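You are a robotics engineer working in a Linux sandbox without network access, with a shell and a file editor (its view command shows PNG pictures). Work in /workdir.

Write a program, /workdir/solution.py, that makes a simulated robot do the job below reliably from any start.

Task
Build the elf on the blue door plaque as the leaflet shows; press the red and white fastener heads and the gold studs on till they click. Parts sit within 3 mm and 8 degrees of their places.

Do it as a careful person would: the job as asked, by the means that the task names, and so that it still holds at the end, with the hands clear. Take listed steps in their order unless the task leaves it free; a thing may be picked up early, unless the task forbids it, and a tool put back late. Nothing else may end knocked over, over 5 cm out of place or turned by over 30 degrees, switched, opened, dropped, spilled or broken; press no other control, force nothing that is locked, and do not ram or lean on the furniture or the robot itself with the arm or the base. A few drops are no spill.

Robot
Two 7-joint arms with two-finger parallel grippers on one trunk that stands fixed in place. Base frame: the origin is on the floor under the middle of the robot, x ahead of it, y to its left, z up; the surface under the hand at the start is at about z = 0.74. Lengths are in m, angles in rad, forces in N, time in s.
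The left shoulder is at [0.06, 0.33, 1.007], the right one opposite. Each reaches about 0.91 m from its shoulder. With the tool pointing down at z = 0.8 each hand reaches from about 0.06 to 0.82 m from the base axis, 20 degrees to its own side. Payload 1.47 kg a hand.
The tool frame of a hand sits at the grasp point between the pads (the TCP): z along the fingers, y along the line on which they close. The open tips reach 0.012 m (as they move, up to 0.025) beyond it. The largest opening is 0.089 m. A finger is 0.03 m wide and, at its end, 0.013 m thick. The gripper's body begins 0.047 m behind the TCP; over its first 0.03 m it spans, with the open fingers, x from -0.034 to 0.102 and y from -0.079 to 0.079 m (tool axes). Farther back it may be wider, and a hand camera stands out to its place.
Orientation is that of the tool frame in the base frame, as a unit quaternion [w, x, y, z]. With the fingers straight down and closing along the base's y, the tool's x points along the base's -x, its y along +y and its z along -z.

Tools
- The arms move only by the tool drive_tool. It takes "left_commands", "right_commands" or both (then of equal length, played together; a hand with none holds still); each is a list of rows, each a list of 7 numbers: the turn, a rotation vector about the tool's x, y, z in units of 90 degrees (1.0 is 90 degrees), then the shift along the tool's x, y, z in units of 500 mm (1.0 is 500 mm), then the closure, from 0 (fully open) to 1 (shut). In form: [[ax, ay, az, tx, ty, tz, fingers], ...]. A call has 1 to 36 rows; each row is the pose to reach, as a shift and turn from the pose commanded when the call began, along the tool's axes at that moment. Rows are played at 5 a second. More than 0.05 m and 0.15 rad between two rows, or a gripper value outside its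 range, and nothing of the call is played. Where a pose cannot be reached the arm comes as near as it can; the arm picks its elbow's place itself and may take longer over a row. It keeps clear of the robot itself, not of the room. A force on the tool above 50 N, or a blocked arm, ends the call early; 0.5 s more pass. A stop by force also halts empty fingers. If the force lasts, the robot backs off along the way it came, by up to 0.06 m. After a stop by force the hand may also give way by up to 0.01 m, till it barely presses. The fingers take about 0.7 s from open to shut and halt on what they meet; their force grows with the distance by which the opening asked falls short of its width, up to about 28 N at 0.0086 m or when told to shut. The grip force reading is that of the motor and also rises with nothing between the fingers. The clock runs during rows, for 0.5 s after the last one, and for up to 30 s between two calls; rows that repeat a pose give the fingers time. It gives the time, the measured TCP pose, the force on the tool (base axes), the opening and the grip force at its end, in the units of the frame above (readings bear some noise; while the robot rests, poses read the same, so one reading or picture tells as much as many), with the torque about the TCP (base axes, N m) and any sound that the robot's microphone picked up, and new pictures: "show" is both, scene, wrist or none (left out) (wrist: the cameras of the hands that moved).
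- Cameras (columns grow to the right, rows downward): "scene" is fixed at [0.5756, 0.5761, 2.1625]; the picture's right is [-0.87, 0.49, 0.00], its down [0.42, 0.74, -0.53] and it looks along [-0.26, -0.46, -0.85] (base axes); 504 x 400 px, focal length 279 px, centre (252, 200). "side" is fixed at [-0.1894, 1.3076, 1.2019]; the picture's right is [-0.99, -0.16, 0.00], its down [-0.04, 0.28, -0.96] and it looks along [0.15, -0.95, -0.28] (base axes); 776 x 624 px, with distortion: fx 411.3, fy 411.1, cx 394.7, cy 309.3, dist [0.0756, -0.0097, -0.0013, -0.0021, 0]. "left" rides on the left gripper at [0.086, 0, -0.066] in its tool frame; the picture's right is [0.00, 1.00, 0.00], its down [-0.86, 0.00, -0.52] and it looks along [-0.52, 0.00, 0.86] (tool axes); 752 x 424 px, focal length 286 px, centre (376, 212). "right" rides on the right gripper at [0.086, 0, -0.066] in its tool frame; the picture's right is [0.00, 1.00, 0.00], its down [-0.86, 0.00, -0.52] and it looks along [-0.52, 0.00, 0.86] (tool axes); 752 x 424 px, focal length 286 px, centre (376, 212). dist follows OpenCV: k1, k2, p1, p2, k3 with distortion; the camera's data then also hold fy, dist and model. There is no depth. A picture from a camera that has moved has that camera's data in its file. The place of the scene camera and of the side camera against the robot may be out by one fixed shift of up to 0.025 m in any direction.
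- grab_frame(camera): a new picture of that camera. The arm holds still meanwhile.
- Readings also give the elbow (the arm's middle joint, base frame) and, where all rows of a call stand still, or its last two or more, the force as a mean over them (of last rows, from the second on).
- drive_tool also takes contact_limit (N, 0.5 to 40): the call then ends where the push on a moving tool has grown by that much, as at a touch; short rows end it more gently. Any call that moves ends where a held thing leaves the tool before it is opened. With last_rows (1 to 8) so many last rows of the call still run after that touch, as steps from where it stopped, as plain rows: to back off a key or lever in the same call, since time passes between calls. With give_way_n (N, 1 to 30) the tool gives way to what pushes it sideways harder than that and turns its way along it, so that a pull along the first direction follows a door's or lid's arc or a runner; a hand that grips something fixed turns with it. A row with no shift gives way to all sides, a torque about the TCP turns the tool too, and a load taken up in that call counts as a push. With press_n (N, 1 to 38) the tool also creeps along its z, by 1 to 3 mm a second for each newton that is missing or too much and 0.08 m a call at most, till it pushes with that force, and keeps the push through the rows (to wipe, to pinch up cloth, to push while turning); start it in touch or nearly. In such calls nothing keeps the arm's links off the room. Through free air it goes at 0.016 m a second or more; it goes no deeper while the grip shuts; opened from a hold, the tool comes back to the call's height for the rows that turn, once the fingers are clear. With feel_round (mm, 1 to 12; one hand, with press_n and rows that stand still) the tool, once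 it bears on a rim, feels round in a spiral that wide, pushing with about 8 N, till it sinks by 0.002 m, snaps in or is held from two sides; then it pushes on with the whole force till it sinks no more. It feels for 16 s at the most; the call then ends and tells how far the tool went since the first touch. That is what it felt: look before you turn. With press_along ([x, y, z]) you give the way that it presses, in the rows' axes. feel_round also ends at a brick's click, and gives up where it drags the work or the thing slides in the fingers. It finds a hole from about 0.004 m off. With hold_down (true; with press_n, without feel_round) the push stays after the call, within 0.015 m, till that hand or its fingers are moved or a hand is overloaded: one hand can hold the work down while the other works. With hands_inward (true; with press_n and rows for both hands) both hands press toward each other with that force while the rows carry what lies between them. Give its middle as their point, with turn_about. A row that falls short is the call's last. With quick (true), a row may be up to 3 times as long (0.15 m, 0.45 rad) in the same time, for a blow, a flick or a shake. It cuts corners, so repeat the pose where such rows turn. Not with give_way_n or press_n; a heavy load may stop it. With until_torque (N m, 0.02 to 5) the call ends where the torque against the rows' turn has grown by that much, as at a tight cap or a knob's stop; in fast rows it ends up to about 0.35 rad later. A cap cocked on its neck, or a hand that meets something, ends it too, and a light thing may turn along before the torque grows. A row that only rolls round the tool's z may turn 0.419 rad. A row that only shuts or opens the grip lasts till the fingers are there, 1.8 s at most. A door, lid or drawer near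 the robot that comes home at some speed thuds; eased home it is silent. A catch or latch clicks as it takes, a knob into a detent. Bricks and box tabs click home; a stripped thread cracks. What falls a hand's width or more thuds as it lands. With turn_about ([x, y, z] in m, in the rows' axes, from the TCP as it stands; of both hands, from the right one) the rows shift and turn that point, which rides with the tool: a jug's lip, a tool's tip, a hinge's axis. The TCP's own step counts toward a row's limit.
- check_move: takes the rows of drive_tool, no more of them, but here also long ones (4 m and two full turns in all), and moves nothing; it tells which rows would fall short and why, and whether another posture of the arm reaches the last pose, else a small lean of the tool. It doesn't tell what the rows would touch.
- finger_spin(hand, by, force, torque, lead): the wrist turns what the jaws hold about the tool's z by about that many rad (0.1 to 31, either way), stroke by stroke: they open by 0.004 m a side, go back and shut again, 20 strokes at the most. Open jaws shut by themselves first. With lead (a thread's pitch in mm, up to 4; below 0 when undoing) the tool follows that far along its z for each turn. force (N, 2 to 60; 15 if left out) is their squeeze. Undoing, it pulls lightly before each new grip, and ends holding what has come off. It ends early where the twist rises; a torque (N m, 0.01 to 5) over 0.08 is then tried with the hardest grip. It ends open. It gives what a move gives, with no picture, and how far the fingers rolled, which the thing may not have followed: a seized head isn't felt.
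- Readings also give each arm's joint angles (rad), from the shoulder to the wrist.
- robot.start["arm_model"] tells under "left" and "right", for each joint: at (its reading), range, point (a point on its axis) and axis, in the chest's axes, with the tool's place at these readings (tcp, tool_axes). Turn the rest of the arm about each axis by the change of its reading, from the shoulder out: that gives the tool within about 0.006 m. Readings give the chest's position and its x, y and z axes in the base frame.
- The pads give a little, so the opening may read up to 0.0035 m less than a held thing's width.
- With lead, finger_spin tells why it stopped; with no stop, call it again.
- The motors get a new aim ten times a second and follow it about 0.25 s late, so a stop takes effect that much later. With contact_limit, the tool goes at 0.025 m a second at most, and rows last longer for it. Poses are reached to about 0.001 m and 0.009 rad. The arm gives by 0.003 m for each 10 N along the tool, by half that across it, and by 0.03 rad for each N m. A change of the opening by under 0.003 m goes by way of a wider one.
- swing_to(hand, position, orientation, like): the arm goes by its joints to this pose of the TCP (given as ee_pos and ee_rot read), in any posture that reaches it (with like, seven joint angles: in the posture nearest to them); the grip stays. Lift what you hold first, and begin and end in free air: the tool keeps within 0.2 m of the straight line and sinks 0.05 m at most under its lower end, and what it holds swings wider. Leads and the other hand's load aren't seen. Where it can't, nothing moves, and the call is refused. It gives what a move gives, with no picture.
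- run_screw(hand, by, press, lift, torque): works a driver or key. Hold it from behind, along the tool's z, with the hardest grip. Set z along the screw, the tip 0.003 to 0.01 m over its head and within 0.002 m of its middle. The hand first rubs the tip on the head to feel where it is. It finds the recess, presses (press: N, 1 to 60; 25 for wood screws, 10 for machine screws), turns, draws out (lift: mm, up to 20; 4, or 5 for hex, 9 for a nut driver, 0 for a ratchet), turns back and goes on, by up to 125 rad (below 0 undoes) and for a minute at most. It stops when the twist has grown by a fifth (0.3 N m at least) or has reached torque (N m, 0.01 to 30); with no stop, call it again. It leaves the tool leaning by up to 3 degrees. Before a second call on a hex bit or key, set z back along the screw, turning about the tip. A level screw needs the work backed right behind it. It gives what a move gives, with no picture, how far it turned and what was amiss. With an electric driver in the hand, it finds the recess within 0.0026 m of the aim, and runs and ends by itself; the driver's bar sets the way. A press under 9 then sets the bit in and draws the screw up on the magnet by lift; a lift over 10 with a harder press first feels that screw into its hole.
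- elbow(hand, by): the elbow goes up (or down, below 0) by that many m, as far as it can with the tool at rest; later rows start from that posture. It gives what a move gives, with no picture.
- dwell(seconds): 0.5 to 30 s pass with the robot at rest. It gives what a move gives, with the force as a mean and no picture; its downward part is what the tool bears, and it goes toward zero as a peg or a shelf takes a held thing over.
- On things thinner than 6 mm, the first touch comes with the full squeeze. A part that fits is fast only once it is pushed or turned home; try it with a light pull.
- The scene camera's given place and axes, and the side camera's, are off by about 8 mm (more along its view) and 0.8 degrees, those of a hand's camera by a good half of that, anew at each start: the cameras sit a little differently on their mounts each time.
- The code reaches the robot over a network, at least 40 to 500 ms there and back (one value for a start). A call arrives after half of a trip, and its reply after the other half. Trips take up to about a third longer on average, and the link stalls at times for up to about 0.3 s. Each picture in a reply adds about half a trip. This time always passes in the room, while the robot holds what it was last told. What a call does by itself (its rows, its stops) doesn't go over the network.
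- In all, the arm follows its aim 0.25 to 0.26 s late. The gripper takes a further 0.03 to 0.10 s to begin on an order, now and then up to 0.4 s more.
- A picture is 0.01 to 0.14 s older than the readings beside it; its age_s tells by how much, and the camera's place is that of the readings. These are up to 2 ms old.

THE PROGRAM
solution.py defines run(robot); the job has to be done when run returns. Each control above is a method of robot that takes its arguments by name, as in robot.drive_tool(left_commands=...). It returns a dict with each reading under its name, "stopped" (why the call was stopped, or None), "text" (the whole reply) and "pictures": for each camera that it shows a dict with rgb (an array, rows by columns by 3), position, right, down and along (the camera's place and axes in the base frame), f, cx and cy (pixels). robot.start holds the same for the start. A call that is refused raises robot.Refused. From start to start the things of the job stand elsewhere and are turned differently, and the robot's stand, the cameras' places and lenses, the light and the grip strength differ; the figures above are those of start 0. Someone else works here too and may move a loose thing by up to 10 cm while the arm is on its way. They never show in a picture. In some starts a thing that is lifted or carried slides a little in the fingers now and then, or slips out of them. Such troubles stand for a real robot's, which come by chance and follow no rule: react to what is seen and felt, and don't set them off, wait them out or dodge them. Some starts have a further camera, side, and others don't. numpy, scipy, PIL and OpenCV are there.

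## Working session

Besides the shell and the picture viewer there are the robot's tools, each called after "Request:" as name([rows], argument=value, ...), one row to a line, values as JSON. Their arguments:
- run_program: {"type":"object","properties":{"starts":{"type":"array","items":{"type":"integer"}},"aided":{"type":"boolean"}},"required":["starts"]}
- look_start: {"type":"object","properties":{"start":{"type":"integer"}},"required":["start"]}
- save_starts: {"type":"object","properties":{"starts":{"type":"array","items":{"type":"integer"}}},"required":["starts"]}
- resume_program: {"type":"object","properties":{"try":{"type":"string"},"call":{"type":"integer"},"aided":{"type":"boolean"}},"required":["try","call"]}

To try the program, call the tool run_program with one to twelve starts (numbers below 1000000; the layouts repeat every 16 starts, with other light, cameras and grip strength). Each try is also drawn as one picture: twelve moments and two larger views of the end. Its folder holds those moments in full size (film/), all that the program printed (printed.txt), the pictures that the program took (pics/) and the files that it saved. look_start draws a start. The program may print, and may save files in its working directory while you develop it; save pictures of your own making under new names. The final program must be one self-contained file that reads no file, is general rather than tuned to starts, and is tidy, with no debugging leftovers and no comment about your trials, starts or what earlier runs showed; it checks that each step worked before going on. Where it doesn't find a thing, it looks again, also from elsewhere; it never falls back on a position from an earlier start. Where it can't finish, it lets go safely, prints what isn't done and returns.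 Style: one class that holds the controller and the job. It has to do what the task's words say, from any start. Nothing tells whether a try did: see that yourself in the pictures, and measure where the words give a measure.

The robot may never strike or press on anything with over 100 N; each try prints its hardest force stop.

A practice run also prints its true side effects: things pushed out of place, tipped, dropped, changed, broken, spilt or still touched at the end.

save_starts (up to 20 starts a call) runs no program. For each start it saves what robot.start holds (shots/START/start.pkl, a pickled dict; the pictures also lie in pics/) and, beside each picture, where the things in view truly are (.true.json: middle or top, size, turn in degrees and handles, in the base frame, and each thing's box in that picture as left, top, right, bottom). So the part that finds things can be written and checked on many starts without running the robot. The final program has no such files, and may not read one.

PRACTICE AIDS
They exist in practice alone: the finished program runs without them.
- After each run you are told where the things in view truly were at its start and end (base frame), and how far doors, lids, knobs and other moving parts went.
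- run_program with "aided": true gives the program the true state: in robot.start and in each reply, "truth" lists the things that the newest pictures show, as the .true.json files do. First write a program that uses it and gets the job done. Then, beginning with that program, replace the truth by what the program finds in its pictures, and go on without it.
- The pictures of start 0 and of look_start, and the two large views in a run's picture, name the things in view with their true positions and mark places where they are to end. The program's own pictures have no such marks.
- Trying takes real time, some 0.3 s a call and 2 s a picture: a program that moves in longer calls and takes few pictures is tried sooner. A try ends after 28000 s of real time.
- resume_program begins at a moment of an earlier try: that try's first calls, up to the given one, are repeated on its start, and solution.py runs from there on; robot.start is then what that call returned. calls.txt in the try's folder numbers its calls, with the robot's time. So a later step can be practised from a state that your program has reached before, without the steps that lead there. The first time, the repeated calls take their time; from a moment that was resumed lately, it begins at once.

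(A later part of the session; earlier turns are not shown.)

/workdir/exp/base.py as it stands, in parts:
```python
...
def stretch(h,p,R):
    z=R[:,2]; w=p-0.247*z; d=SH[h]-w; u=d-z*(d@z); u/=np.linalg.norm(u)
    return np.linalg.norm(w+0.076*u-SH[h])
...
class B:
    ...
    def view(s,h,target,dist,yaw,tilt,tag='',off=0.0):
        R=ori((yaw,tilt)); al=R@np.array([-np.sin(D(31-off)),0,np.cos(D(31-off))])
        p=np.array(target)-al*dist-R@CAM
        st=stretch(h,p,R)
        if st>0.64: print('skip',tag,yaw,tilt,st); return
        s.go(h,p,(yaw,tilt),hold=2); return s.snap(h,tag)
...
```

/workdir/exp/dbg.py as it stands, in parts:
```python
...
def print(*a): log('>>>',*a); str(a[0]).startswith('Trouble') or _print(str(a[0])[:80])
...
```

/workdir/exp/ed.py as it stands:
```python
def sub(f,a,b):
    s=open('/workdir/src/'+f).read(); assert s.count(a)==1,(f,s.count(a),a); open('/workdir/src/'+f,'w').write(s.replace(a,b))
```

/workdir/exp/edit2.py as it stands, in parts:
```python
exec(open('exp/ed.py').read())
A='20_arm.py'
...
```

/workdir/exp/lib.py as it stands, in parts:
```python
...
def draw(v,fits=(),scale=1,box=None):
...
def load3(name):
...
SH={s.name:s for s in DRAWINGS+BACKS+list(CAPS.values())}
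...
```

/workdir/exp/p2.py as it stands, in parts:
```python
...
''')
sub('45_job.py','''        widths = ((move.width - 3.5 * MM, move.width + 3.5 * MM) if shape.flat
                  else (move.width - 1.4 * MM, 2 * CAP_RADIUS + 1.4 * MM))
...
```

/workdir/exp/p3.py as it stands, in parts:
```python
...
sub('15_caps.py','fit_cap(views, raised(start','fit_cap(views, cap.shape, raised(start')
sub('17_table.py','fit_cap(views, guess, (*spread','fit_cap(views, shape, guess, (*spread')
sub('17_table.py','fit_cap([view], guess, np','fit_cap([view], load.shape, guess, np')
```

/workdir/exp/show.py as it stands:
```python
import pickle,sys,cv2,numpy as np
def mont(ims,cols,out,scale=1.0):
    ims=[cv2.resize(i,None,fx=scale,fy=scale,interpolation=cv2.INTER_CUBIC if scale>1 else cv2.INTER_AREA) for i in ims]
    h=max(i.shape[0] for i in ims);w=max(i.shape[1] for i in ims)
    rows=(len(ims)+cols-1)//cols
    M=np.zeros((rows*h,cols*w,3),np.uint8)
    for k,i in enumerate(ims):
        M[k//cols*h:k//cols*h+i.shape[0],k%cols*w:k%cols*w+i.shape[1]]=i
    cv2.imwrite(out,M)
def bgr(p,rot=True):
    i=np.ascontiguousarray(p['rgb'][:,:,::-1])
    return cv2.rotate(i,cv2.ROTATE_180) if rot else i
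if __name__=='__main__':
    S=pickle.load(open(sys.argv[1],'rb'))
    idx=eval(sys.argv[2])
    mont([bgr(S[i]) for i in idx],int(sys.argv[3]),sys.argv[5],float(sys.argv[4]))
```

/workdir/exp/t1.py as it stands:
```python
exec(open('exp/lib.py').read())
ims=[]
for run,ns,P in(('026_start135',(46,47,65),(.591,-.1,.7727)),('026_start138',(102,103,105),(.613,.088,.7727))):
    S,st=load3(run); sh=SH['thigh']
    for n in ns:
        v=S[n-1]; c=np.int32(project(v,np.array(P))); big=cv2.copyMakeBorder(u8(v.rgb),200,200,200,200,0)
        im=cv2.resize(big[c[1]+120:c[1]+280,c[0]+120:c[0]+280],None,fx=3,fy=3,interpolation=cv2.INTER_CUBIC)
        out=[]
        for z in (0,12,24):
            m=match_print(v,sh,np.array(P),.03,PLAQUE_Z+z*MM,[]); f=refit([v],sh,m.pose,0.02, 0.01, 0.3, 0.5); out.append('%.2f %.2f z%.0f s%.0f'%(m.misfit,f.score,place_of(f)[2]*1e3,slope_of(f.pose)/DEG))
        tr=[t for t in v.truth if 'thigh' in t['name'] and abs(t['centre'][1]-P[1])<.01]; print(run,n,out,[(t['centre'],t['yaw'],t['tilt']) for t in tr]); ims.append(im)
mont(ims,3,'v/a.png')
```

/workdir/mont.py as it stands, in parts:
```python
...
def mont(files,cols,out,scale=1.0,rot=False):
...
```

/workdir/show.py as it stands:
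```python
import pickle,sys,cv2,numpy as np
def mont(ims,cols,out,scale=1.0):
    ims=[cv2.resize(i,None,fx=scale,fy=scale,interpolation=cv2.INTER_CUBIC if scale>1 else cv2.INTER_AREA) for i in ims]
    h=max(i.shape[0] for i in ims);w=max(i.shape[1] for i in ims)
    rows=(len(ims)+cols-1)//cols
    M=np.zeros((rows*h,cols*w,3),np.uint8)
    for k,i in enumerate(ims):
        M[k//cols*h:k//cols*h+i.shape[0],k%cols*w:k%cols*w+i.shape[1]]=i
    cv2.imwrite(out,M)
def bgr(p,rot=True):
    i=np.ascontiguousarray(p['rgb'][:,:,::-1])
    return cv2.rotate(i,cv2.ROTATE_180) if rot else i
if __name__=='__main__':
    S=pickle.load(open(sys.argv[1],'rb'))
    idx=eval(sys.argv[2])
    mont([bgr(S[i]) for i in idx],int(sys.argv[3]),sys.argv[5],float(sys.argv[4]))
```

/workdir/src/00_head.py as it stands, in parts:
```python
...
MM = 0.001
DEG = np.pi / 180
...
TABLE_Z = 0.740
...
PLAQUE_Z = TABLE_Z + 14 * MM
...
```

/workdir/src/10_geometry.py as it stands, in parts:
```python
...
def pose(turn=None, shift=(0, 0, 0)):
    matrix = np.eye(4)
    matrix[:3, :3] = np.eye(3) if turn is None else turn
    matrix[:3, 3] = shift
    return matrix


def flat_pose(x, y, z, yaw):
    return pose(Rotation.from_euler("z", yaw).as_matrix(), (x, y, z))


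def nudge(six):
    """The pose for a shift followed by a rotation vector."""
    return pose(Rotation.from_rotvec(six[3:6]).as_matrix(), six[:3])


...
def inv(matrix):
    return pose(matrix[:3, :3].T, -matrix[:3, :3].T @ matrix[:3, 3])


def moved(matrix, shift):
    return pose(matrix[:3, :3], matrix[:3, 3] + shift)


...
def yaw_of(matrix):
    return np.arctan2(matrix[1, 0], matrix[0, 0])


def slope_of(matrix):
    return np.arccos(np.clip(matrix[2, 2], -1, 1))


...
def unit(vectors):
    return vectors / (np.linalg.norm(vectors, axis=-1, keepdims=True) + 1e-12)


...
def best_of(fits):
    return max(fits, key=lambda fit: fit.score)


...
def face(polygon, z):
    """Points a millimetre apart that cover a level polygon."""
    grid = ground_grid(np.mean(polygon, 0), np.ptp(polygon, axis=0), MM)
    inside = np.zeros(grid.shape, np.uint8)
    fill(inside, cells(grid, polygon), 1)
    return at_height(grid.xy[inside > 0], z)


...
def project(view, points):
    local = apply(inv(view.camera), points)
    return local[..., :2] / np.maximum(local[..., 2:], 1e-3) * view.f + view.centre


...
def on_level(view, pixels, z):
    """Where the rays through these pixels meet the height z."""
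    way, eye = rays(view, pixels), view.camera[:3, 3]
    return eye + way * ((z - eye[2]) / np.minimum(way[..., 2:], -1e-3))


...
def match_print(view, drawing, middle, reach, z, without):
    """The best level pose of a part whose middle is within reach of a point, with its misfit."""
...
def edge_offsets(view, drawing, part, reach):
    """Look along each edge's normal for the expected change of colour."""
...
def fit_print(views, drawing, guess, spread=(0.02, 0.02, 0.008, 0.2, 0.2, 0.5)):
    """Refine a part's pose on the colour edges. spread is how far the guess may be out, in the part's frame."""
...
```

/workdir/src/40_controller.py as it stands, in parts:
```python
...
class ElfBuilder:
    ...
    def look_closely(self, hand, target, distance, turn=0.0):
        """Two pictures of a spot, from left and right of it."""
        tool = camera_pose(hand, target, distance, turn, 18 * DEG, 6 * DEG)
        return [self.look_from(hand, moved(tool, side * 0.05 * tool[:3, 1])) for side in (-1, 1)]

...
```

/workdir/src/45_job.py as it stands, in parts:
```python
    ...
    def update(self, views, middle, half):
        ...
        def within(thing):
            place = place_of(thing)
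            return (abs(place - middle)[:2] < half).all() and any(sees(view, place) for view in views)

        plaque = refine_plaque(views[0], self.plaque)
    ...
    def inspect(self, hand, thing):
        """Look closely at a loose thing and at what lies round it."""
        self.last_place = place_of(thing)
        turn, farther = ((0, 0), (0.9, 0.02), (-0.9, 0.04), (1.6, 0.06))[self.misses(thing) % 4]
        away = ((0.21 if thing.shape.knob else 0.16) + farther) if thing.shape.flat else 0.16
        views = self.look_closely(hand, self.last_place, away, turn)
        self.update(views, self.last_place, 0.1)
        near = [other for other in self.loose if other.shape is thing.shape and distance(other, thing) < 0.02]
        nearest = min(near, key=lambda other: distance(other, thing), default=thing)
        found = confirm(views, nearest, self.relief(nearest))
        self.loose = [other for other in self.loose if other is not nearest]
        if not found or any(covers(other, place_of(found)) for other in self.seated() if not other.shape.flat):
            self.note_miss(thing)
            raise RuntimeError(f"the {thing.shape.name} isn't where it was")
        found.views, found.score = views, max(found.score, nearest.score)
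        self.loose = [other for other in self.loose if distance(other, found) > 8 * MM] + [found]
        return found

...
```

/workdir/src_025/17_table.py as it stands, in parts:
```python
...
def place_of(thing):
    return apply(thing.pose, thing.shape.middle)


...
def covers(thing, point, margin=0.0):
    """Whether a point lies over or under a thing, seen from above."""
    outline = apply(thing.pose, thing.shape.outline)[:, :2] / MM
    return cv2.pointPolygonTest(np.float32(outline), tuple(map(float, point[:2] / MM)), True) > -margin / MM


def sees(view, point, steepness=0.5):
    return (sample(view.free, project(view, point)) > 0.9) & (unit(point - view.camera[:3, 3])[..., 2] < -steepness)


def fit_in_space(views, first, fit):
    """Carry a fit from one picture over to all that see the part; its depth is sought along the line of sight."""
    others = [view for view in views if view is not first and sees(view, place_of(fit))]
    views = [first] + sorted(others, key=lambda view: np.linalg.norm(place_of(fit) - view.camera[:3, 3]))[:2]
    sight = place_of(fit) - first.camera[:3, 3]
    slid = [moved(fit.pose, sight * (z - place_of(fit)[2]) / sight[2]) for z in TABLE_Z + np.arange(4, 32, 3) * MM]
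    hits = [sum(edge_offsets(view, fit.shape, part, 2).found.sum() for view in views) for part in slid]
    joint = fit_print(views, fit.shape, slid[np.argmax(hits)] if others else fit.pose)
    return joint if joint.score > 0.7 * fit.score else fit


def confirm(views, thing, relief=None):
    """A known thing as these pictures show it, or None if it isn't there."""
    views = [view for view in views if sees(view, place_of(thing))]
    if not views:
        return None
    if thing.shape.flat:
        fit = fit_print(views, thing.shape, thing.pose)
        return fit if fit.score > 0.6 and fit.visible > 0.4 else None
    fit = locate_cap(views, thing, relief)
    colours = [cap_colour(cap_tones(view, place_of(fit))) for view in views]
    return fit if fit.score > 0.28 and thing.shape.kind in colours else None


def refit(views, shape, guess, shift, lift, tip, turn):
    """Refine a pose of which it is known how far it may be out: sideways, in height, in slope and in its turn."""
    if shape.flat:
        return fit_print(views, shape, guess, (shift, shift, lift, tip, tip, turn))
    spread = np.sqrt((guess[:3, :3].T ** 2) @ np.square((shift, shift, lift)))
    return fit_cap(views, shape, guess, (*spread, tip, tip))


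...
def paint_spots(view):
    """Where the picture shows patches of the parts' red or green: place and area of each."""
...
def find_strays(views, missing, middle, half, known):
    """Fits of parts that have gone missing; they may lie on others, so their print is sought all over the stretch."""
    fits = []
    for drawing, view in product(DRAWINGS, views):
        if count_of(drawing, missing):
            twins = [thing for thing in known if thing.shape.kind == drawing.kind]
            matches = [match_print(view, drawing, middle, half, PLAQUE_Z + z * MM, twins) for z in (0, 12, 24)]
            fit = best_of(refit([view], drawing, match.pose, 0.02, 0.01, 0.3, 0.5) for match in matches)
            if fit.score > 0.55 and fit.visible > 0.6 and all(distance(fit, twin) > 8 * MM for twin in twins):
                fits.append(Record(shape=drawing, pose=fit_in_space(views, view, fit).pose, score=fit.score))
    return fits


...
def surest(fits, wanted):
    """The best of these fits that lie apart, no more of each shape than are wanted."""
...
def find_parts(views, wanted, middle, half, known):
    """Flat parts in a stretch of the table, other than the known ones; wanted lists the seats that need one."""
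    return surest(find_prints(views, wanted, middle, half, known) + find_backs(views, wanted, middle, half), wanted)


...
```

```bash
cd /workdir; cat exp/lib.py | head -70; ./py exp/t1.py; grep -n "DROP" runs/026_start135/log.txt | tail -2; tail -32 runs/026_start135/log.txt | cut -c1-170
```

```text
import glob,pickle,time
exec(''.join(open(f).read() for f in sorted(glob.glob('/workdir/src/*.py')) if int(f.split('/')[-1][:2])<40))
np.set_printoptions(precision=2,suppress=True,linewidth=200)
def oldview(p,he):
    M=np.stack([p['right'],p['down'],p['along']],1); U,_,Vt=np.linalg.svd(M)
    v=Record(rgb=p['rgb'].astype(np.float32),f=p['f'],centre=np.array([p['cx'],p['cy']])-.5,camera=pose(U@Vt,p['position'])@nudge(he),tool=pose(p['tcp'][1],p['tcp'][0]),opening=p.get('width',.089))
    v.free=free_mask(v); return v
def draw(v,fits=(),scale=1,box=None):
    im=np.clip(v.rgb[...,::-1],0,255).astype(np.uint8).copy()
    for c in cv2.findContours((v.free>.5).astype(np.uint8),cv2.RETR_LIST,cv2.CHAIN_APPROX_NONE)[0]: cv2.polylines(im,[c],True,(0,255,255))
    im=cv2.resize(im,None,fx=scale,fy=scale,interpolation=cv2.INTER_CUBIC)
    for d,T in fits:
        e=edge_offsets(v,d,T,2)
        for u,ok in zip((project(v,apply(T,d.points))+.5)*scale-.5,e.found&(abs(e.offset)<.9)): cv2.circle(im,tuple(np.int32(np.clip(u,-1e4,1e4)+.5)),max(scale//2-1,0),(255,0,0) if ok else (255,0,255),-1)
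    if box is not None:
        c=np.int32(np.clip(box[0],box[1],np.array(v.rgb.shape[1::-1])-box[1])*scale); r=box[1]*scale; im=im[c[1]-r:c[1]+r,c[0]-r:c[0]+r]
    return im
import sys; sys.path.insert(0,"/workdir/exp")
from show import mont
def load(n):
    d=sorted(glob.glob('/workdir/runs/01[012]_start%d'%n))[-1] if isinstance(n,int) else '/workdir/runs/'+n
    S=pickle.load(open(d+'/shots.pkl','rb')); mount,plaque=pickle.load(open(d+'/cal.pkl','rb'))
    for v in S: v.rgb=v.rgb.astype(np.float32); v.free=v.free.astype(np.float32); v.camera=v.given@mount[v.hand]
    try: T=pickle.load(open(d+'/truth.pkl','rb'))
    except Exception: T=None
    return S,plaque,T
K6=np.array([1e3,1e3,1e3,57.3,57.3,57.3])
def loadn(n):
    S,P,T=load(n)
    if not hasattr(S[0],'gain'):
      for h in P:
        cs=[]
        for v in S:
            if v.tag=='cal' and v.hand==h:
                u=project(v,apply(P[h],np.array([(0,0),(0,-20),(15,-10),(-15,10),(0,20),(-20,-20)])*MM)); ok=sample(v.free,u)>.9
                if ok.any(): cs.append(np.median(sample(cv2.blur(v.rgb,(3,3)),u)[ok],0))
        g=np.float32((105,122,159))/np.median(cs,0)
        for v in S:
            if v.hand==h:
                v.rgb=v.rgb*np.float32(g); d=(P['left'][:3,3]+P['right'][:3,3])/2; d[2]=PLAQUE_Z; d=d-P[h][:3,3]; v.camera=moved(v.camera,d); v.tool=moved(v.tool,d)
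      d=(P['left'][:3,3]+P['right'][:3,3])/2; P={h:flat_pose(d[0],d[1],PLAQUE_Z,yaw_of(P[h])) for h in P}
    return S,P,T
def u8(a): return np.ascontiguousarray(np.clip(a[...,::-1],0,255).astype(np.uint8))
def load2(n):
    d=sorted(glob.glob('/workdir/runs/*_start%d'%n))[-1] if isinstance(n,int) else '/workdir/runs/'+n
    S=pickle.load(open(d+'/shots.pkl','rb')); st=Record(**pickle.load(open(d+'/state.pkl','rb'))); st.dir=d
    class L:
        tags=[v.tag for v in S]; raw=S
        def __len__(s): return len(S)
        def __getitem__(s,i):
            v=Record(**vars(S[i])); h=v.hand; v.rgb=v.rgb*st.gain[h]; dl=st.shift[h]-v.shift; v.camera=moved(v.given@st.mount[h],dl); v.tool=moved(v.tool,dl); v.free=free_mask(v); return v
        def of(s,*tags): return [s[i] for i,t in enumerate(s.tags) if t in tags]
    return L(),st
def load3(name):
    d=sorted(glob.glob('/workdir/runs/*_start%d'%name))[-1] if isinstance(name,int) else '/workdir/runs/'+name
    S=pickle.load(open(d+'/shots.pkl','rb')); st=Record(**pickle.load(open(d+'/state.pkl','rb'))); st.dir=d
    F=sorted((f for f in glob.glob(d+'/pics/*.png') if '/000_' not in f),key=lambda f:int(f.split('/')[-1].split('_')[0])); assert len(F)==len(S),(len(F),len(S))
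    class L:
        tags=[v.tag for v in S]; raw=S
        def __len__(s): return len(S)
        def __getitem__(s,i):
            v=Record(**vars(S[i])); h=v.hand; v.rgb=cv2.imread(F[i])[...,::-1]*st.gain[h]; dl=st.shift[h]-v.shift; v.camera=moved(v.given@st.mount[h],dl); v.tool=moved(v.tool,dl); v.free=free_mask(v); return v
    return L(),st
SH={s.name:s for s in DRAWINGS+BACKS+list(CAPS.values())}
def world(name):
    """grid, ground, state and surveyed things of a logged run"""
    S,st=load3(name); g=np.float32(st.ground)*MM+np.float32(TABLE_Z)
    half=(np.array(g.shape[::-1])-1)/2*MM; grid=ground_grid(st.corner+half,half-1e-7,MM); assert grid.shape==g.shape
    loose=[Record(shape=SH[t.name],pose=t.pose,score=t.score) for n in st.notes if n['what']=='survey' for t in n['loose']]
    return S,st,grid,g,loose
026_start135 46 ['0.96 0.00 z754 s0', '1.02 0.00 z766 s0', '1.08 0.13 z779 s5'] [([0.591, -0.1, 0.77], 15.0, 59)]
026_start135 47 ['0.24 0.67 z766 s37', '0.31 0.72 z768 s38', '0.40 0.31 z773 s24'] [([0.591, -0.1, 0.77], 15.0, 59)]
026_start135 65 ['0.53 0.14 z753 s0', '0.61 0.17 z766 s4', '0.70 0.18 z777 s6'] [([0.591, -0.1, 0.77], 15.0, 59)]
026_start138 102 ['0.52 0.00 z754 s0', '0.65 0.00 z766 s0', '0.79 0.00 z778 s0'] [([0.613, 0.088, 0.77], -161.0, 60)]
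026_start138 103 ['0.04 0.51 z767 s11', '0.04 0.71 z776 s8', '0.08 0.70 z776 s9'] [([0.613, 0.088, 0.77], -161.0, 60)]
026_start138 105 ['0.09 0.78 z771 s23', '0.15 0.78 z772 s23', '0.24 0.78 z773 s23'] [([0.613, 0.088, 0.77], -161.0, 60)]
52:[36|258] DROP sleeve [ 677.3 -121.1  794.3] 0
73:[45|326] DROP thigh [591.6 -98.1 793.5] 0
[73|470]  plaque [-0.7 -2.3  0.5 -0.1]
[73|470] round [ 547.7 -491.1  754. ] boo0.99 hea0.98 han0.94 tun0.86 han0.95 gol0.84 gol0.81 whi0.75 boo0.99 whi0.89 red0.91 red0.90 red0.89 red0.88 whi0.82 whi0.78
[73|470] >>> Trouble: no thigh is to be seen.
[75|480]  plaque [ 0.3  1.3  0.  -0. ]
[75|480] round [832.8 198.4 752. ] boo0.99 hea0.98 han0.94 tun0.86 han0.95 gol0.84 gol0.81 whi0.75 boo0.99 whi0.89 red0.91 red0.90 red0.89 red0.88 whi0.82 whi0.78
[77|486]  plaque [ 0.1  1.2  0.  -0. ]
[77|486] round [832.8 198.4 752. ] boo0.99 hea0.98 han0.94 tun0.86 han0.95 gol0.84 gol0.81 whi0.75 boo0.99 whi0.89 red0.91 red0.90 red0.89 red0.88 whi0.82 whi0.78
[79|493]  plaque [ 0.1  0.8  0.5 -0.1]
[79|493] round [767.7 138.9 754. ] hea0.98 han0.94 tun0.86 han0.95 gol0.84 gol0.81 whi0.75 boo0.99 whi0.89 red0.91 red0.90 red0.89 red0.88 whi0.82 whi0.78 boo0.99
[81|500]  plaque None
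[81|500] round [767.7 348.9 754. ] han0.94 tun0.86 han0.95 gol0.84 gol0.81 whi0.75 boo0.99 whi0.89 red0.91 red0.90 red0.89 red0.88 whi0.82 whi0.78 boo0.99 hea0.99
[83|512]  plaque [ 0.5 -0.3  0.2  0.1]
[83|512] round [767.7 -71.1 754. ] han0.94 tun0.86 han0.95 gol0.84 gol0.81 whi0.75 boo0.99 whi0.89 red0.91 red0.90 red0.89 red0.88 whi0.82 whi0.78 boo0.99 hea0.99
[85|524]  plaque [-1.3  0.9  0.1 -0. ]
[85|524] round [547.7 138.9 754. ] han0.94 tun0.86 han0.95 gol0.84 gol0.81 whi0.75 boo0.99 whi0.89 red0.91 red0.90 red0.89 red0.88 whi0.82 whi0.78 boo0.99 hea0.99
[87|531]  plaque None
[87|531] round [547.7 348.9 754. ] tun0.86 han0.95 gol0.84 gol0.81 whi0.75 boo0.99 whi0.89 red0.91 red0.90 red0.89 red0.88 whi0.82 whi0.78 boo0.99 hea0.99 han0.96
[89|543]  plaque [-1.1 -0.3  0.   0.1]
[89|543] round [547.7 -71.1 754. ] tun0.86 han0.95 gol0.84 gol0.81 whi0.75 boo0.99 whi0.89 red0.91 red0.90 red0.89 red0.88 whi0.82 whi0.78 boo0.99 hea0.99 han0.96
[91|552]  plaque [ 0.5 -1.2  0.3  0.1]
[91|552] round [ 767.7 -281.1  754. ] han0.95 gol0.84 gol0.81 whi0.75 boo0.99 whi0.89 red0.91 red0.90 red0.89 red0.88 whi0.82 whi0.78 boo0.99 hea0.99 han0.96 tun0.91
[93|560]  plaque None
[93|560] round [ 547.7 -281.1  754. ] boo0.99 whi0.89 red0.90 red0.89 red0.88 whi0.82 whi0.78 boo0.99 hea0.99 han0.96 tun0.91 han0.92 whi0.87 red0.83 gol0.82 gol0.74
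[95|567]  plaque [ 0.3 -2.1  0.1 -0.1]
[95|567] round [ 767.7 -491.1  754. ] red0.90 red0.88 whi0.82 boo0.99 hea0.99 han0.96 tun0.91 han0.92 whi0.87 red0.83 gol0.82 gol0.74 boo0.97 whi0.91 red0.83
[97|575]  plaque None
[97|575] round [ 547.7 -491.1  754. ] boo0.99 hea0.99 han0.96 tun0.91 han0.92 whi0.87 gol0.82 gol0.74 boo0.97 whi0.91 whi0.91 red0.89 red0.88 red0.88 red0.87 whi0.77
[97|575] >>> Trouble: no thigh is to be seen.
[99|586]  plaque [ 0.1  1.6 -0.3 -0. ]
[99|586] round [832.8 198.4 752. ] boo0.99 hea0.99 han0.96 tun0.91 han0.92 whi0.87 gol0.82 gol0.74 boo0.97 whi0.91 whi0.91 red0.89 red0.88 red0.88 red0.87 whi0.77
[99|586] GIVE UP ['right thigh']
[99|586] cpu 178
```

```bash
cd /workdir; sed -n 28,205p src/10_geometry.py
```

```text
def moved(matrix, shift):
    return pose(matrix[:3, :3], matrix[:3, 3] + shift)


def raised(matrix, height):
    return moved(matrix, (0, 0, height))


def apply(matrix, points):
    """Carry points into the outer frame; points with two coordinates have z = 0."""
    points = np.asarray(points, float)
    return points @ matrix[:3, :points.shape[-1]].T + matrix[:3, 3]


def yaw_of(matrix):
    return np.arctan2(matrix[1, 0], matrix[0, 0])


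def slope_of(matrix):
    return np.arccos(np.clip(matrix[2, 2], -1, 1))


def wrap(angle):
    return (angle + np.pi) % (2 * np.pi) - np.pi


def heading(angle):
    return np.stack([np.cos(angle), np.sin(angle)], -1)


def unit(vectors):
    return vectors / (np.linalg.norm(vectors, axis=-1, keepdims=True) + 1e-12)


def tool_turn(yaw, tilt, roll=0.0):
    """A tool orientation: yaw 0 has the camera toward the robot, and a positive tilt lifts the camera's side."""
    return Rotation.from_euler("ZYX", (yaw, tilt, roll)).as_matrix() @ DOWN


def tool_angles(tool):
    return Rotation.from_matrix(tool[:3, :3] @ DOWN).as_euler("ZYX")


def tip_depth(opening):
    """How far the finger tips reach beyond the TCP; the fingers swing on links 0.055 m long."""
    return np.sqrt(0.055 ** 2 - (0.0355 - (FULL_OPENING - opening) / 2) ** 2) - 0.030


def number_pairs(text):
    return np.array([pair.split(",") for pair in text.split()], float)


def best_of(fits):
    return max(fits, key=lambda fit: fit.score)


def disc(radius):
    return cv2.getStructuringElement(cv2.MORPH_ELLIPSE, (2 * int(round(radius)) + 1,) * 2)


def fill(image, polygon, value):
    cv2.fillPoly(image, [np.round(np.asarray(polygon) * 16).astype(np.int32)], value, shift=4)


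def circle(middle, radius, count=32):
    return np.asarray(middle) + radius * heading(np.arange(count) * 2 * np.pi / count)


def box(middle, half):
    return np.asarray(middle) + np.asarray(half) * ((-1, -1), (-1, 1), (1, 1), (1, -1))


def along_outline(polygon, step, shift=0.0):
    """Evenly spaced points round a polygon."""
    ring = np.vstack([polygon, polygon[:1]])
    along = np.r_[0, np.cumsum(np.linalg.norm(np.diff(ring, axis=0), axis=1))]
    steps = (np.arange(0, along[-1], step) + shift) % along[-1]
    return np.stack([np.interp(steps, along, ring[:, k]) for k in (0, 1)], 1)


def at_height(points, z):
    return np.concatenate([points, np.full_like(points[..., :1], z)], -1)


def face(polygon, z):
    """Points a millimetre apart that cover a level polygon."""
    grid = ground_grid(np.mean(polygon, 0), np.ptp(polygon, axis=0), MM)
    inside = np.zeros(grid.shape, np.uint8)
    fill(inside, cells(grid, polygon), 1)
    return at_height(grid.xy[inside > 0], z)


def sample(image, points):
    """Bilinear values of an image at pixel places of any shape."""
    flat = np.asarray(points, np.float32).reshape(-1, 2)
    flat = np.pad(flat, ((0, -len(flat) % 512), (0, 0))).reshape(-1, 512, 2)
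    values = cv2.remap(image, flat, None, cv2.INTER_LINEAR)
    shape = np.shape(points)[:-1]
    return values.reshape(-1, *image.shape[2:])[:int(np.prod(shape))].reshape(shape + image.shape[2:])


def ground_grid(middle, half, step):
    """A square-celled grid over the table; columns run along x and rows along y."""
    count = np.ceil(np.broadcast_to(half, 2) / step).astype(int)
    corner = np.asarray(middle[:2]) - count * step
    xy = np.stack(np.meshgrid(*(corner[k] + np.arange(2 * count[k] + 1) * step for k in (0, 1))), -1)
    return Record(corner=corner, step=step, xy=xy, shape=xy.shape[:2])


def cells(grid, points):
    return (np.asarray(points)[..., :2] - grid.corner) / grid.step


def cell_index(grid, points):
    """Rows and columns of the cells that these points lie in."""
    column, row = np.moveaxis(np.clip(np.round(cells(grid, points)), 0, np.array(grid.shape[::-1]) - 1), -1, 0)
    return row.astype(int), column.astype(int)


# ---------------------------------------------------------------- cameras

def project(view, points):
    local = apply(inv(view.camera), points)
    return local[..., :2] / np.maximum(local[..., 2:], 1e-3) * view.f + view.centre


def rays(view, pixels):
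    flat = (np.asarray(pixels, float) - view.centre) / view.f
    return unit(np.concatenate([flat, np.ones_like(flat[..., :1])], -1) @ view.camera[:3, :3].T)


def on_level(view, pixels, z):
    """Where the rays through these pixels meet the height z."""
    way, eye = rays(view, pixels), view.camera[:3, 3]
    return eye + way * ((z - eye[2]) / np.minimum(way[..., 2:], -1e-3))


def free_mask(view):
    """1 where the picture isn't hidden by the hand's own fingers."""
    mask = np.ones(view.rgb.shape[:2], np.uint8)
    tip, inner = tip_depth(view.opening), view.opening / 2
    for side in (-1, 1):
        finger = [(x * PAD_HALF, side * (inner + y), tip - back) for x in (-1, 1)
                  for y, back in ((0, 0), (FINGER_THICK, 0), (0, 0.07), (0.027, 0.04))]
        link = [(x * 0.02, side * y, tip - back) for x in (-1, 1)
                for y, back in ((inner, 0.045), (inner + 0.036, 0.04), (0.015, 0.085), (0.075, 0.075))]
        for body in (finger, link):
            fill(mask, cv2.convexHull(project(view, apply(view.tool, body)).astype(np.float32))[:, 0], 0)
    mask[[0, -1]] = mask[:, [0, -1]] = 0
    return cv2.erode(mask, disc(3)).astype(np.float32)


def from_above(view, grid, z):
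    """The picture redrawn on a level grid at height z, and where it shows anything."""
    pixels = project(view, at_height(grid.xy, z)).astype(np.float32)
    coarse = grid.step * view.f / max(view.camera[2, 3] - z, 0.05)
    rgb = cv2.GaussianBlur(view.rgb, (0, 0), 0.4 * coarse) if coarse > 1.3 else view.rgb
    return cv2.remap(rgb, pixels, None, cv2.INTER_LINEAR), cv2.remap(view.free, pixels, None, cv2.INTER_LINEAR) > 0.9


def tint(rgb):
    """Red against green and green against blue, both nearly free of brightness."""
    rgb = np.asarray(rgb, np.float32)
    return (rgb[..., :2] - rgb[..., 1:]) / (rgb.sum(-1, keepdims=True) + 40)


# ---------------------------------------------------------------- the plaque

FLAKE_PLACES = number_pairs(FLAKES) * 0.01 * MM


def find_flakes(view):
    """Pixel places of small white spots on blue."""
    grey = view.rgb @ np.float32([0.6, 0.4, 0.0])
    ground = cv2.morphologyEx(cv2.GaussianBlur(grey, (0, 0), 0.8), cv2.MORPH_OPEN, np.ones((15, 15), np.uint8))
    bright = cv2.GaussianBlur(grey - ground, (0, 0), 0.7) > 20
    count, labels, boxes, _ = cv2.connectedComponentsWithStats(bright.astype(np.uint8))
```

```bash
cd /workdir; cat exp/ed.py; cat > exp/edit1.py <<'E'
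exec(open('exp/ed.py').read())
sub('17_table.py','''def fit_in_space(views, first, fit):
    """Carry a fit from one picture over to all that see the part; its depth is sought along the line of sight."""
    others = [view for view in views if view is not first and sees(view, place_of(fit))]
    views = [first] + sorted(others, key=lambda view: np.linalg.norm(place_of(fit) - view.camera[:3, 3]))[:2]
    sight = place_of(fit) - first.camera[:3, 3]
    slid = [moved(fit.pose, sight * (z - place_of(fit)[2]) / sight[2]) for z in TABLE_Z + np.arange(4, 32, 3) * MM]
    hits = [sum(edge_offsets(view, fit.shape, part, 2).found.sum() for view in views) for part in slid]
    joint = fit_print(views, fit.shape, slid[np.argmax(hits)] if others else fit.pose)
    return joint if joint.score > 0.7 * fit.score else fit
''','''def shows(view, thing):
    """Whether a picture has a thing in view, and a flat part not just edge-on."""
    facing = unit(view.camera[:3, 3] - place_of(thing)) @ thing.pose[:3, 2]
    return sees(view, place_of(thing)) and (facing > 0.35 or not thing.shape.flat)


def slid_to(view, thing, z):
    """A thing's pose, moved along the line of sight till its middle is at this height."""
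    return moved(thing.pose, on_level(view, project(view, place_of(thing)), z) - place_of(thing))


def fit_jointly(views, first, fit):
    """Carry a fit from one picture over to all that show the part; its depth is sought along the line of sight."""
    others = [view for view in views if view is not first and shows(view, fit)]
    views = [first] + sorted(others, key=lambda view: np.linalg.norm(place_of(fit) - view.camera[:3, 3]))[:2]
    slid = [slid_to(first, fit, z) for z in TABLE_Z + np.arange(4, 38, 3) * MM]
    hits = [sum(edge_offsets(view, fit.shape, part, 2).found.sum() for view in views) for part in slid]
    return fit_print(views, fit.shape, slid[np.argmax(hits)] if others else fit.pose)


def fit_in_space(views, first, fit):
    """A part's pose in all the pictures. One that doesn't fit as it lies may lean steeply on pegs, along its length."""
    joint = fit_jointly(views, first, fit)
    if joint.score < 0.8 and not fit.shape.knob:
        level = flat_pose(*place_of(fit), yaw_of(fit.pose)) @ pose(None, (*-fit.shape.middle, 0))
        length, middle = unit(fit.shape.holes[1] - fit.shape.holes[0]), fit.shape.middle
        tipped = [Record(shape=fit.shape, pose=level @ nudge((*middle, 0, *lean * DEG * length, 0))
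                         @ pose(None, (*-middle, 0))) for lean in (-65, -45, 45, 65)]
        tries = [fit_print([first], fit.shape, slid_to(first, part, PLAQUE_Z + 18 * MM), (0.02, 0.02, 0.02, 0.3, 0.3, 0.5))
                 for part in tipped if shows(first, part)]
        tries = [fit_jointly(views, first, part) for part in tries if part.score > 0.6]
        joint = best_of([joint] + [part for part in tries if part.score > joint.score + 0.15])
    return joint if joint.score > 0.7 * fit.score else fit
''')
sub('17_table.py','''    views = [view for view in views if sees(view, place_of(thing))]
    if not views:''','''    views = [view for view in views if shows(view, thing)]
    if not views:''')
sub('45_job.py','''            place = place_of(thing)
            return (abs(place - middle)[:2] < half).all() and any(sees(view, place) for view in views)
''','''            return (abs(place_of(thing) - middle)[:2] < half).all() and any(shows(view, thing) for view in views)
''')
sub('45_job.py','''        views = self.look_closely(hand, self.last_place, away, turn)
''','''        # A part that leans is looked at from the side of its face.
        views = self.look_closely(hand, self.last_place + 0.07 * thing.shape.flat * thing.pose[:3, 2] * (1, 1, 0), away, turn)
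''')
E
python3 exp/edit1.py
cat > exp/t1.py <<'E'
exec(open('exp/lib.py').read())
for run,P in(('026_start135',(.591,-.1,.7727)),('026_start138',(.613,.088,.7727))):
    S,st=load3(run); sh=SH['thigh']; P=np.array(P)
    n0=[n['n'] for n in st.notes if n['what']=='drop'][-1]
    for i in range(n0,len(S)-1,2):
        V=[S[i],S[i+1]]
        if not any(sees(v,P) for v in V): continue
        t=time.time(); seats=[Record(shape=sh)]
        twin=[]
        for tr in V[0].truth+V[1].truth:
            if 'thigh' in tr['name'] and np.linalg.norm(np.array(tr['centre'])-P)>.02: twin=[Record(shape=sh,pose=flat_pose(*tr['centre'][:2],tr['centre'][2]+.003,tr['yaw']*DEG))]
        a=find_parts(V,seats,P,.1,twin); b=surest(find_strays(V,seats,P,.1,twin),seats)
        print(run,i,S.tags[i],'ang',[int(np.arccos(unit(v.camera[:3,3]-P)[2])/DEG) for v in V],[['%s %.2f %s s%.0f'%(f.shape.name[:5],f.score,(place_of(f)-P)*1e3,slope_of(f.pose)/DEG) for f in x] for x in (a,b)],'%.1f'%(time.time()-t))
E
./py exp/t1.py
```

```text
def sub(f,a,b):
    s=open('/workdir/src/'+f).read(); assert s.count(a)==1,(f,s.count(a),a); open('/workdir/src/'+f,'w').write(s.replace(a,b))
026_start135 45 round ang [16, 15] [[], []] 1.9
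026_start135 53 round ang [57, 50] [[], []] 2.0
026_start135 57 round ang [43, 45] [[], []] 2.3
026_start135 63 round ang [24, 6] [[], []] 1.5
026_start135 67 round ang [30, 46] [['thigh 0.76 [ 0.2  -3.71 -0.05] s57'], ['thigh 0.92 [ 0.87 -3.53  0.01] s57']] 2.6
026_start135 81 round ang [36, 45] [[], []] 2.3
026_start135 83 round ang [52, 41] [[], []] 1.8
026_start135 87 round ang [26, 10] [[], []] 2.0
026_start135 89 round ang [42, 53] [['thigh 0.76 [ 1.34 -4.67  0.46] s57'], ['thigh 0.78 [-4.97  0.74 -8.88] s50']] 2.5
026_start138 64 round ang [39, 26] [[], []] 1.8
026_start138 66 inspect ang [53, 40] [[], []] 1.2
026_start138 68 pick ang [42, 47] [[], []] 1.2
026_start138 72 pick ang [72, 48] [[], []] 1.7
026_start138 76 hover ang [45, 35] [[], ['thigh 0.67 [ 0.79 -2.53 -2.  ] s58']] 2.7
026_start138 78 round ang [37, 44] [['thigh 0.91 [ 0.38 -1.47 -1.84] s57'], ['thigh 0.91 [ 0.42 -1.49 -1.78] s57']] 2.7
026_start138 80 round ang [52, 47] [[], ['thigh 0.99 [ 3.98 -5.    2.02] s58']] 2.0
026_start138 82 round ang [42, 25] [[], []] 2.3
026_start138 84 round ang [41, 16] [[], []] 1.8
026_start138 86 round ang [10, 60] [[], []] 1.7
026_start138 88 round ang [65, 59] [[], []] 1.5
026_start138 94 round ang [42, 68] [[], []] 1.7
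026_start138 98 round ang [63, 35] [['thigh 0.61 [ 0.06 -2.42 -2.48] s58'], ['thigh 0.63 [ 0.   -2.39 -2.6 ] s58']] 2.5
026_start138 100 round ang [37, 28] [['thigh 0.86 [ 0.99 -1.91 -1.55] s58'], ['thigh 0.88 [ 1.01 -1.91 -1.53] s58']] 2.9
026_start138 102 inspect ang [27, 18] [[], ['thigh 0.71 [ 1.18 -1.75 -0.02] s58']] 2.5
026_start138 104 round ang [17, 17] [['thigh 0.78 [ 0.98 -1.77 -1.14] s58'], ['thigh 0.78 [ 0.99 -1.78 -1.09] s58']] 2.0
026_start138 106 inspect ang [16, 15] [[], []] 1.7
026_start138 108 round ang [16, 17] [['thigh 0.62 [ 1.25 -2.04 -0.81] s58'], []] 2.5
026_start138 110 inspect ang [14, 18] [[], ['thigh 0.62 [ 1.58 -2.1   0.81] s58']] 2.1
026_start138 112 round ang [18, 15] [['thigh 0.71 [ 1.   -2.21  0.1 ] s58'], ['thigh 0.79 [ 1.02 -2.2   0.1 ] s58']] 1.9
026_start138 114 inspect ang [14, 18] [[], []] 1.4
026_start138 116 round ang [18, 13] [['thigh 0.78 [ 0.93 -1.85 -0.52] s58'], ['thigh 0.79 [ 0.92 -1.81 -0.66] s58']] 1.9
026_start138 118 round ang [14, 24] [[], []] 1.2
026_start138 120 round ang [0, 43] [[], []] 1.4
026_start138 122 round ang [45, 34] [[], []] 1.3
026_start138 124 round ang [35, 39] [['thigh 0.73 [ 3.58 -4.42  3.06] s59'], ['thigh 0.74 [ 3.57 -4.42  3.05] s59']] 1.6
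026_start138 138 round ang [66, 17] [[], []] 1.2
026_start138 140 round ang [18, 22] [['thigh 0.75 [ 1.29 -1.76 -0.98] s58'], ['thigh 0.81 [ 1.28 -1.79 -0.92] s58']] 2.1
026_start138 142 inspect ang [21, 18] [[], []] 1.8
026_start138 144 round ang [18, 18] [['thigh 0.82 [ 0.93 -2.02 -0.74] s58'], ['thigh 0.82 [ 0.91 -2.02 -0.76] s58']] 2.7
026_start138 146 inspect ang [16, 15] [[], []] 1.7
026_start138 148 round ang [16, 16] [['thigh 0.64 [ 0.93 -1.96 -0.92] s58'], []] 2.1
026_start138 150 inspect ang [14, 18] [[], []] 1.6
026_start138 152 round ang [18, 14] [['thigh 0.78 [ 0.9  -2.11 -0.26] s58'], ['thigh 0.78 [ 0.91 -2.11 -0.26] s58']] 2.9
026_start138 154 inspect ang [13, 15] [[], []] 2.0
```

```bash
cd /workdir; cat > exp/t2.py <<'E'
exec(open('exp/lib.py').read())
S,st=load3('026_start135'); sh=SH['thigh']; P=np.array((.591,-.1,.7727))
V=[S[45],S[46]]
ims=[]
for v in V:
    tw=[Record(shape=sh,pose=flat_pose(*tr['centre'][:2],tr['centre'][2]+.003,tr['yaw']*DEG)) for tr in v.truth if 'thigh' in tr['name'] and np.linalg.norm(np.array(tr['centre'])-P)>.02]
    print(v.camera[:3,3]-P,[place_of(t)-P for t in tw],[((p-P)*1e3,a*1e6) for p,a in paint_spots(v) if np.linalg.norm(p-P)<.03])
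    for z in (0,12,24):
        m=match_print(v,sh,P,.1,PLAQUE_Z+z*MM,tw); f=refit([v],sh,m.pose,0.02, 0.01, 0.3, 0.5)
        print(z,'%.2f'%m.misfit,(place_of(m)-P)*1e3,'%.2f'%f.score,f.visible,slope_of(f.pose)/DEG)
    ims.append(draw(v,[],3,(project(v,P),90)))
mont(ims,2,'v/a.png')
E
./py exp/t2.py
```

```text
[0.02 0.06 0.22] [array([ 0.  ,  0.06, -0.01])] [(array([  1.8 ,  -7.66, -18.7 ]), np.float64(609.90970878933))]
0 0.20 [ -2.   58.  -18.7] 0.81 1.0 7.465717168763115
12 0.20 [100.   98.   -6.7] 0.00 0.0 0.0
24 0.20 [ -68.  -100.     5.3] 0.00 0.0 0.0
[ 0.05 -0.03  0.22] [array([ 0.  ,  0.06, -0.01])] [(array([ -1.75,   0.06, -18.7 ]), np.float64(1316.1367691381786))]
0 0.20 [ -4.   60.  -18.7] 0.92 1.0 3.288038118682659
12 0.20 [ 2.  56.  -6.7] 0.90 1.0 0.19779284423342797
24 0.20 [100.  100.    5.3] 0.00 0.0 8.537736462515939e-07
```

View /workdir/v/a.png

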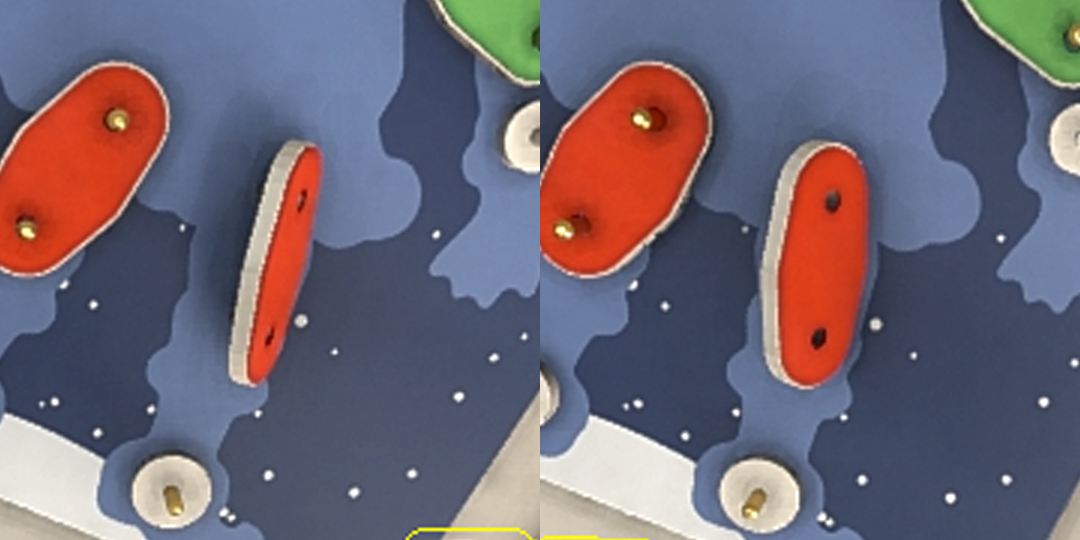

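```bash
cd /workdir; cat > exp/edit1.py <<'E'
exec(open('exp/ed.py').read())
s=open('src/17_table.py').read()
a=s.index('def fit_in_space'); b=s.index('def confirm')
s=s[:a]+'''def leaning_fits(view, part):
    """Fits of a small part that is taken to lean steeply, along its length, about where it seems to lie."""
    shape, fits = part.shape, []
    centre, length = pose(None, (*shape.middle, 0)), unit(shape.holes[1] - shape.holes[0])
    for lean in () if shape.knob else np.array((-65, -45, 45, 65)) * DEG:
        at = flat_pose(*place_of(part), yaw_of(part.pose)) @ nudge((0, 0, 0, *lean * length, 0)) @ inv(centre)
        if shows(view, tipped := Record(shape=shape, pose=at)):
            fits.append(refit([view], shape, slid_to(view, tipped, PLAQUE_Z + 18 * MM), 0.02, 0.01, 0.3, 0.5))
    return [fit for fit in fits if fit.score > 0.6 and fit.visible > 0.6]


def fit_in_space(views, first, fit):
    """A part's pose in all the pictures; if it doesn't fit there as it lies, it may be leaning on pegs."""
    joint = fit_jointly(views, first, fit)
    tries = [fit_jointly(views, first, part) for part in leaning_fits(first, fit)] if joint.score < 0.8 else []
    joint = best_of([joint] + [part for part in tries if part.score > joint.score + 0.15])
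    return joint if joint.score > 0.7 * fit.score else fit


'''+s[b:]
open('src/17_table.py','w').write(s)
sub('17_table.py','''            fit = best_of(refit([view], drawing, match.pose, 0.02, 0.01, 0.3, 0.5) for match in matches)
''','''            tries = [refit([view], drawing, match.pose, 0.02, 0.01, 0.3, 0.5) for match in matches]
            for place, _ in paint_spots(view):
                if (abs(place - middle)[:2] < half).all() and not any(covers(thing, place) for thing in known):
                    tries += leaning_fits(view, match_print(view, drawing, place, drawing.reach / 2, PLAQUE_Z, []))
            fit = best_of(tries)
''')
sub('17_table.py','''"""Fits of parts that have gone missing; they may lie on others, so their print is sought all over the stretch."""''','''"""Fits of parts that have gone missing; they may lie on others or lean, so they are sought all over the stretch."""''')
E
python3 exp/edit1.py; sed -i 's/a=find_parts(V,seats,P,.1,twin);/a=[];/' exp/t1.py; ./py exp/t1.py
```

```text
026_start135 45 round ang [16, 15] [[], ['thigh 0.98 [ 1.58 -3.15  0.15] s57']] 1.5
026_start135 53 round ang [57, 50] [[], []] 1.3
026_start135 57 round ang [43, 45] [[], ['thigh 0.99 [ 3.89 -4.42  2.08] s58']] 1.6
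026_start135 63 round ang [24, 6] [[], ['thigh 0.96 [ 1.59 -2.72  1.69] s57']] 1.2
026_start135 67 round ang [30, 46] [[], ['thigh 0.99 [ 0.21 -3.73 -0.02] s57']] 1.3
026_start135 81 round ang [36, 45] [[], []] 1.4
026_start135 83 round ang [52, 41] [[], []] 1.1
026_start135 87 round ang [26, 10] [[], ['thigh 0.97 [ 1.34 -2.43  1.74] s57']] 1.7
026_start135 89 round ang [42, 53] [[], ['thigh 0.99 [ 1.36 -4.7   0.5 ] s57']] 1.3
026_start138 64 round ang [39, 26] [[], ['thigh 0.91 [ 0.84 -2.1  -1.81] s59']] 1.2
026_start138 66 inspect ang [53, 40] [[], ['thigh 0.94 [ 1.26 -1.91 -0.38] s59']] 1.2
026_start138 68 pick ang [42, 47] [[], ['thigh 0.93 [ 4.71 -2.28  2.07] s60']] 1.3
026_start138 72 pick ang [72, 48] [[], ['thigh 0.96 [ 2.47 -2.86  0.23] s60']] 1.5
026_start138 76 hover ang [45, 35] [[], ['thigh 0.94 [ 0.5  -2.45 -2.39] s58']] 2.0
026_start138 78 round ang [37, 44] [[], ['thigh 0.97 [ 0.42 -1.48 -1.81] s57']] 2.0
026_start138 80 round ang [52, 47] [[], ['thigh 0.99 [ 3.98 -5.    2.02] s58']] 1.3
026_start138 82 round ang [42, 25] [[], ['thigh 0.98 [ 0.91 -2.42 -0.74] s58']] 1.6
026_start138 84 round ang [41, 16] [[], ['thigh 0.83 [ 0.79 -2.   -1.22] s58']] 1.5
026_start138 86 round ang [10, 60] [[], ['thigh 0.93 [ 1.09 -1.66 -0.35] s58']] 1.3
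026_start138 88 round ang [65, 59] [[], []] 1.2
026_start138 94 round ang [42, 68] [[], []] 1.5
026_start138 98 round ang [63, 35] [[], ['thigh 0.96 [ 0.33 -2.52 -2.06] s58']] 2.1
026_start138 100 round ang [37, 28] [[], ['thigh 0.96 [ 0.97 -1.99 -1.61] s58']] 2.2
026_start138 102 inspect ang [27, 18] [[], ['thigh 1.00 [ 1.19 -1.75 -0.02] s58']] 2.3
026_start138 104 round ang [17, 17] [[], ['thigh 1.00 [ 0.99 -1.78 -1.11] s58']] 1.9
026_start138 106 inspect ang [16, 15] [[], ['thigh 0.92 [ 1.93 -1.7   1.95] s58']] 2.2
026_start138 108 round ang [16, 17] [[], ['thigh 1.00 [ 1.26 -2.03 -0.79] s58']] 2.1
026_start138 110 inspect ang [14, 18] [[], ['thigh 0.95 [ 1.49 -2.12  1.06] s58']] 1.9
026_start138 112 round ang [18, 15] [[], ['thigh 1.00 [ 1.   -2.21  0.1 ] s58']] 2.0
026_start138 114 inspect ang [14, 18] [[], []] 2.5
026_start138 116 round ang [18, 13] [[], ['thigh 0.99 [ 0.92 -1.78 -0.74] s58']] 2.1
026_start138 118 round ang [14, 24] [[], ['thigh 0.99 [ 0.73 -2.22 -0.1 ] s58']] 1.9
026_start138 120 round ang [0, 43] [[], []] 2.1
026_start138 122 round ang [45, 34] [[], ['thigh 0.97 [ 0.39 -3.22 -2.08] s58']] 1.6
026_start138 124 round ang [35, 39] [[], ['thigh 0.96 [ 3.43 -4.29  2.81] s59']] 1.7
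026_start138 138 round ang [66, 17] [[], []] 1.9
026_start138 140 round ang [18, 22] [[], ['thigh 1.00 [ 1.27 -1.76 -1.02] s58']] 2.0
026_start138 142 inspect ang [21, 18] [[], ['thigh 0.94 [ 1.66 -1.75  1.22] s58']] 2.0
026_start138 144 round ang [18, 18] [[], ['thigh 1.00 [ 0.89 -2.02 -0.78] s58']] 1.9
026_start138 146 inspect ang [16, 15] [[], ['thigh 0.91 [ 1.99 -1.93  2.5 ] s58']] 2.2
026_start138 148 round ang [16, 16] [[], ['thigh 1.00 [ 0.92 -1.96 -0.94] s58']] 2.1
026_start138 150 inspect ang [14, 18] [[], ['thigh 0.92 [ 1.6  -1.7   0.09] s58']] 2.2
026_start138 152 round ang [18, 14] [[], ['thigh 0.99 [ 0.9  -2.11 -0.25] s58']] 2.3
026_start138 154 inspect ang [13, 15] [[], []] 2.3
```

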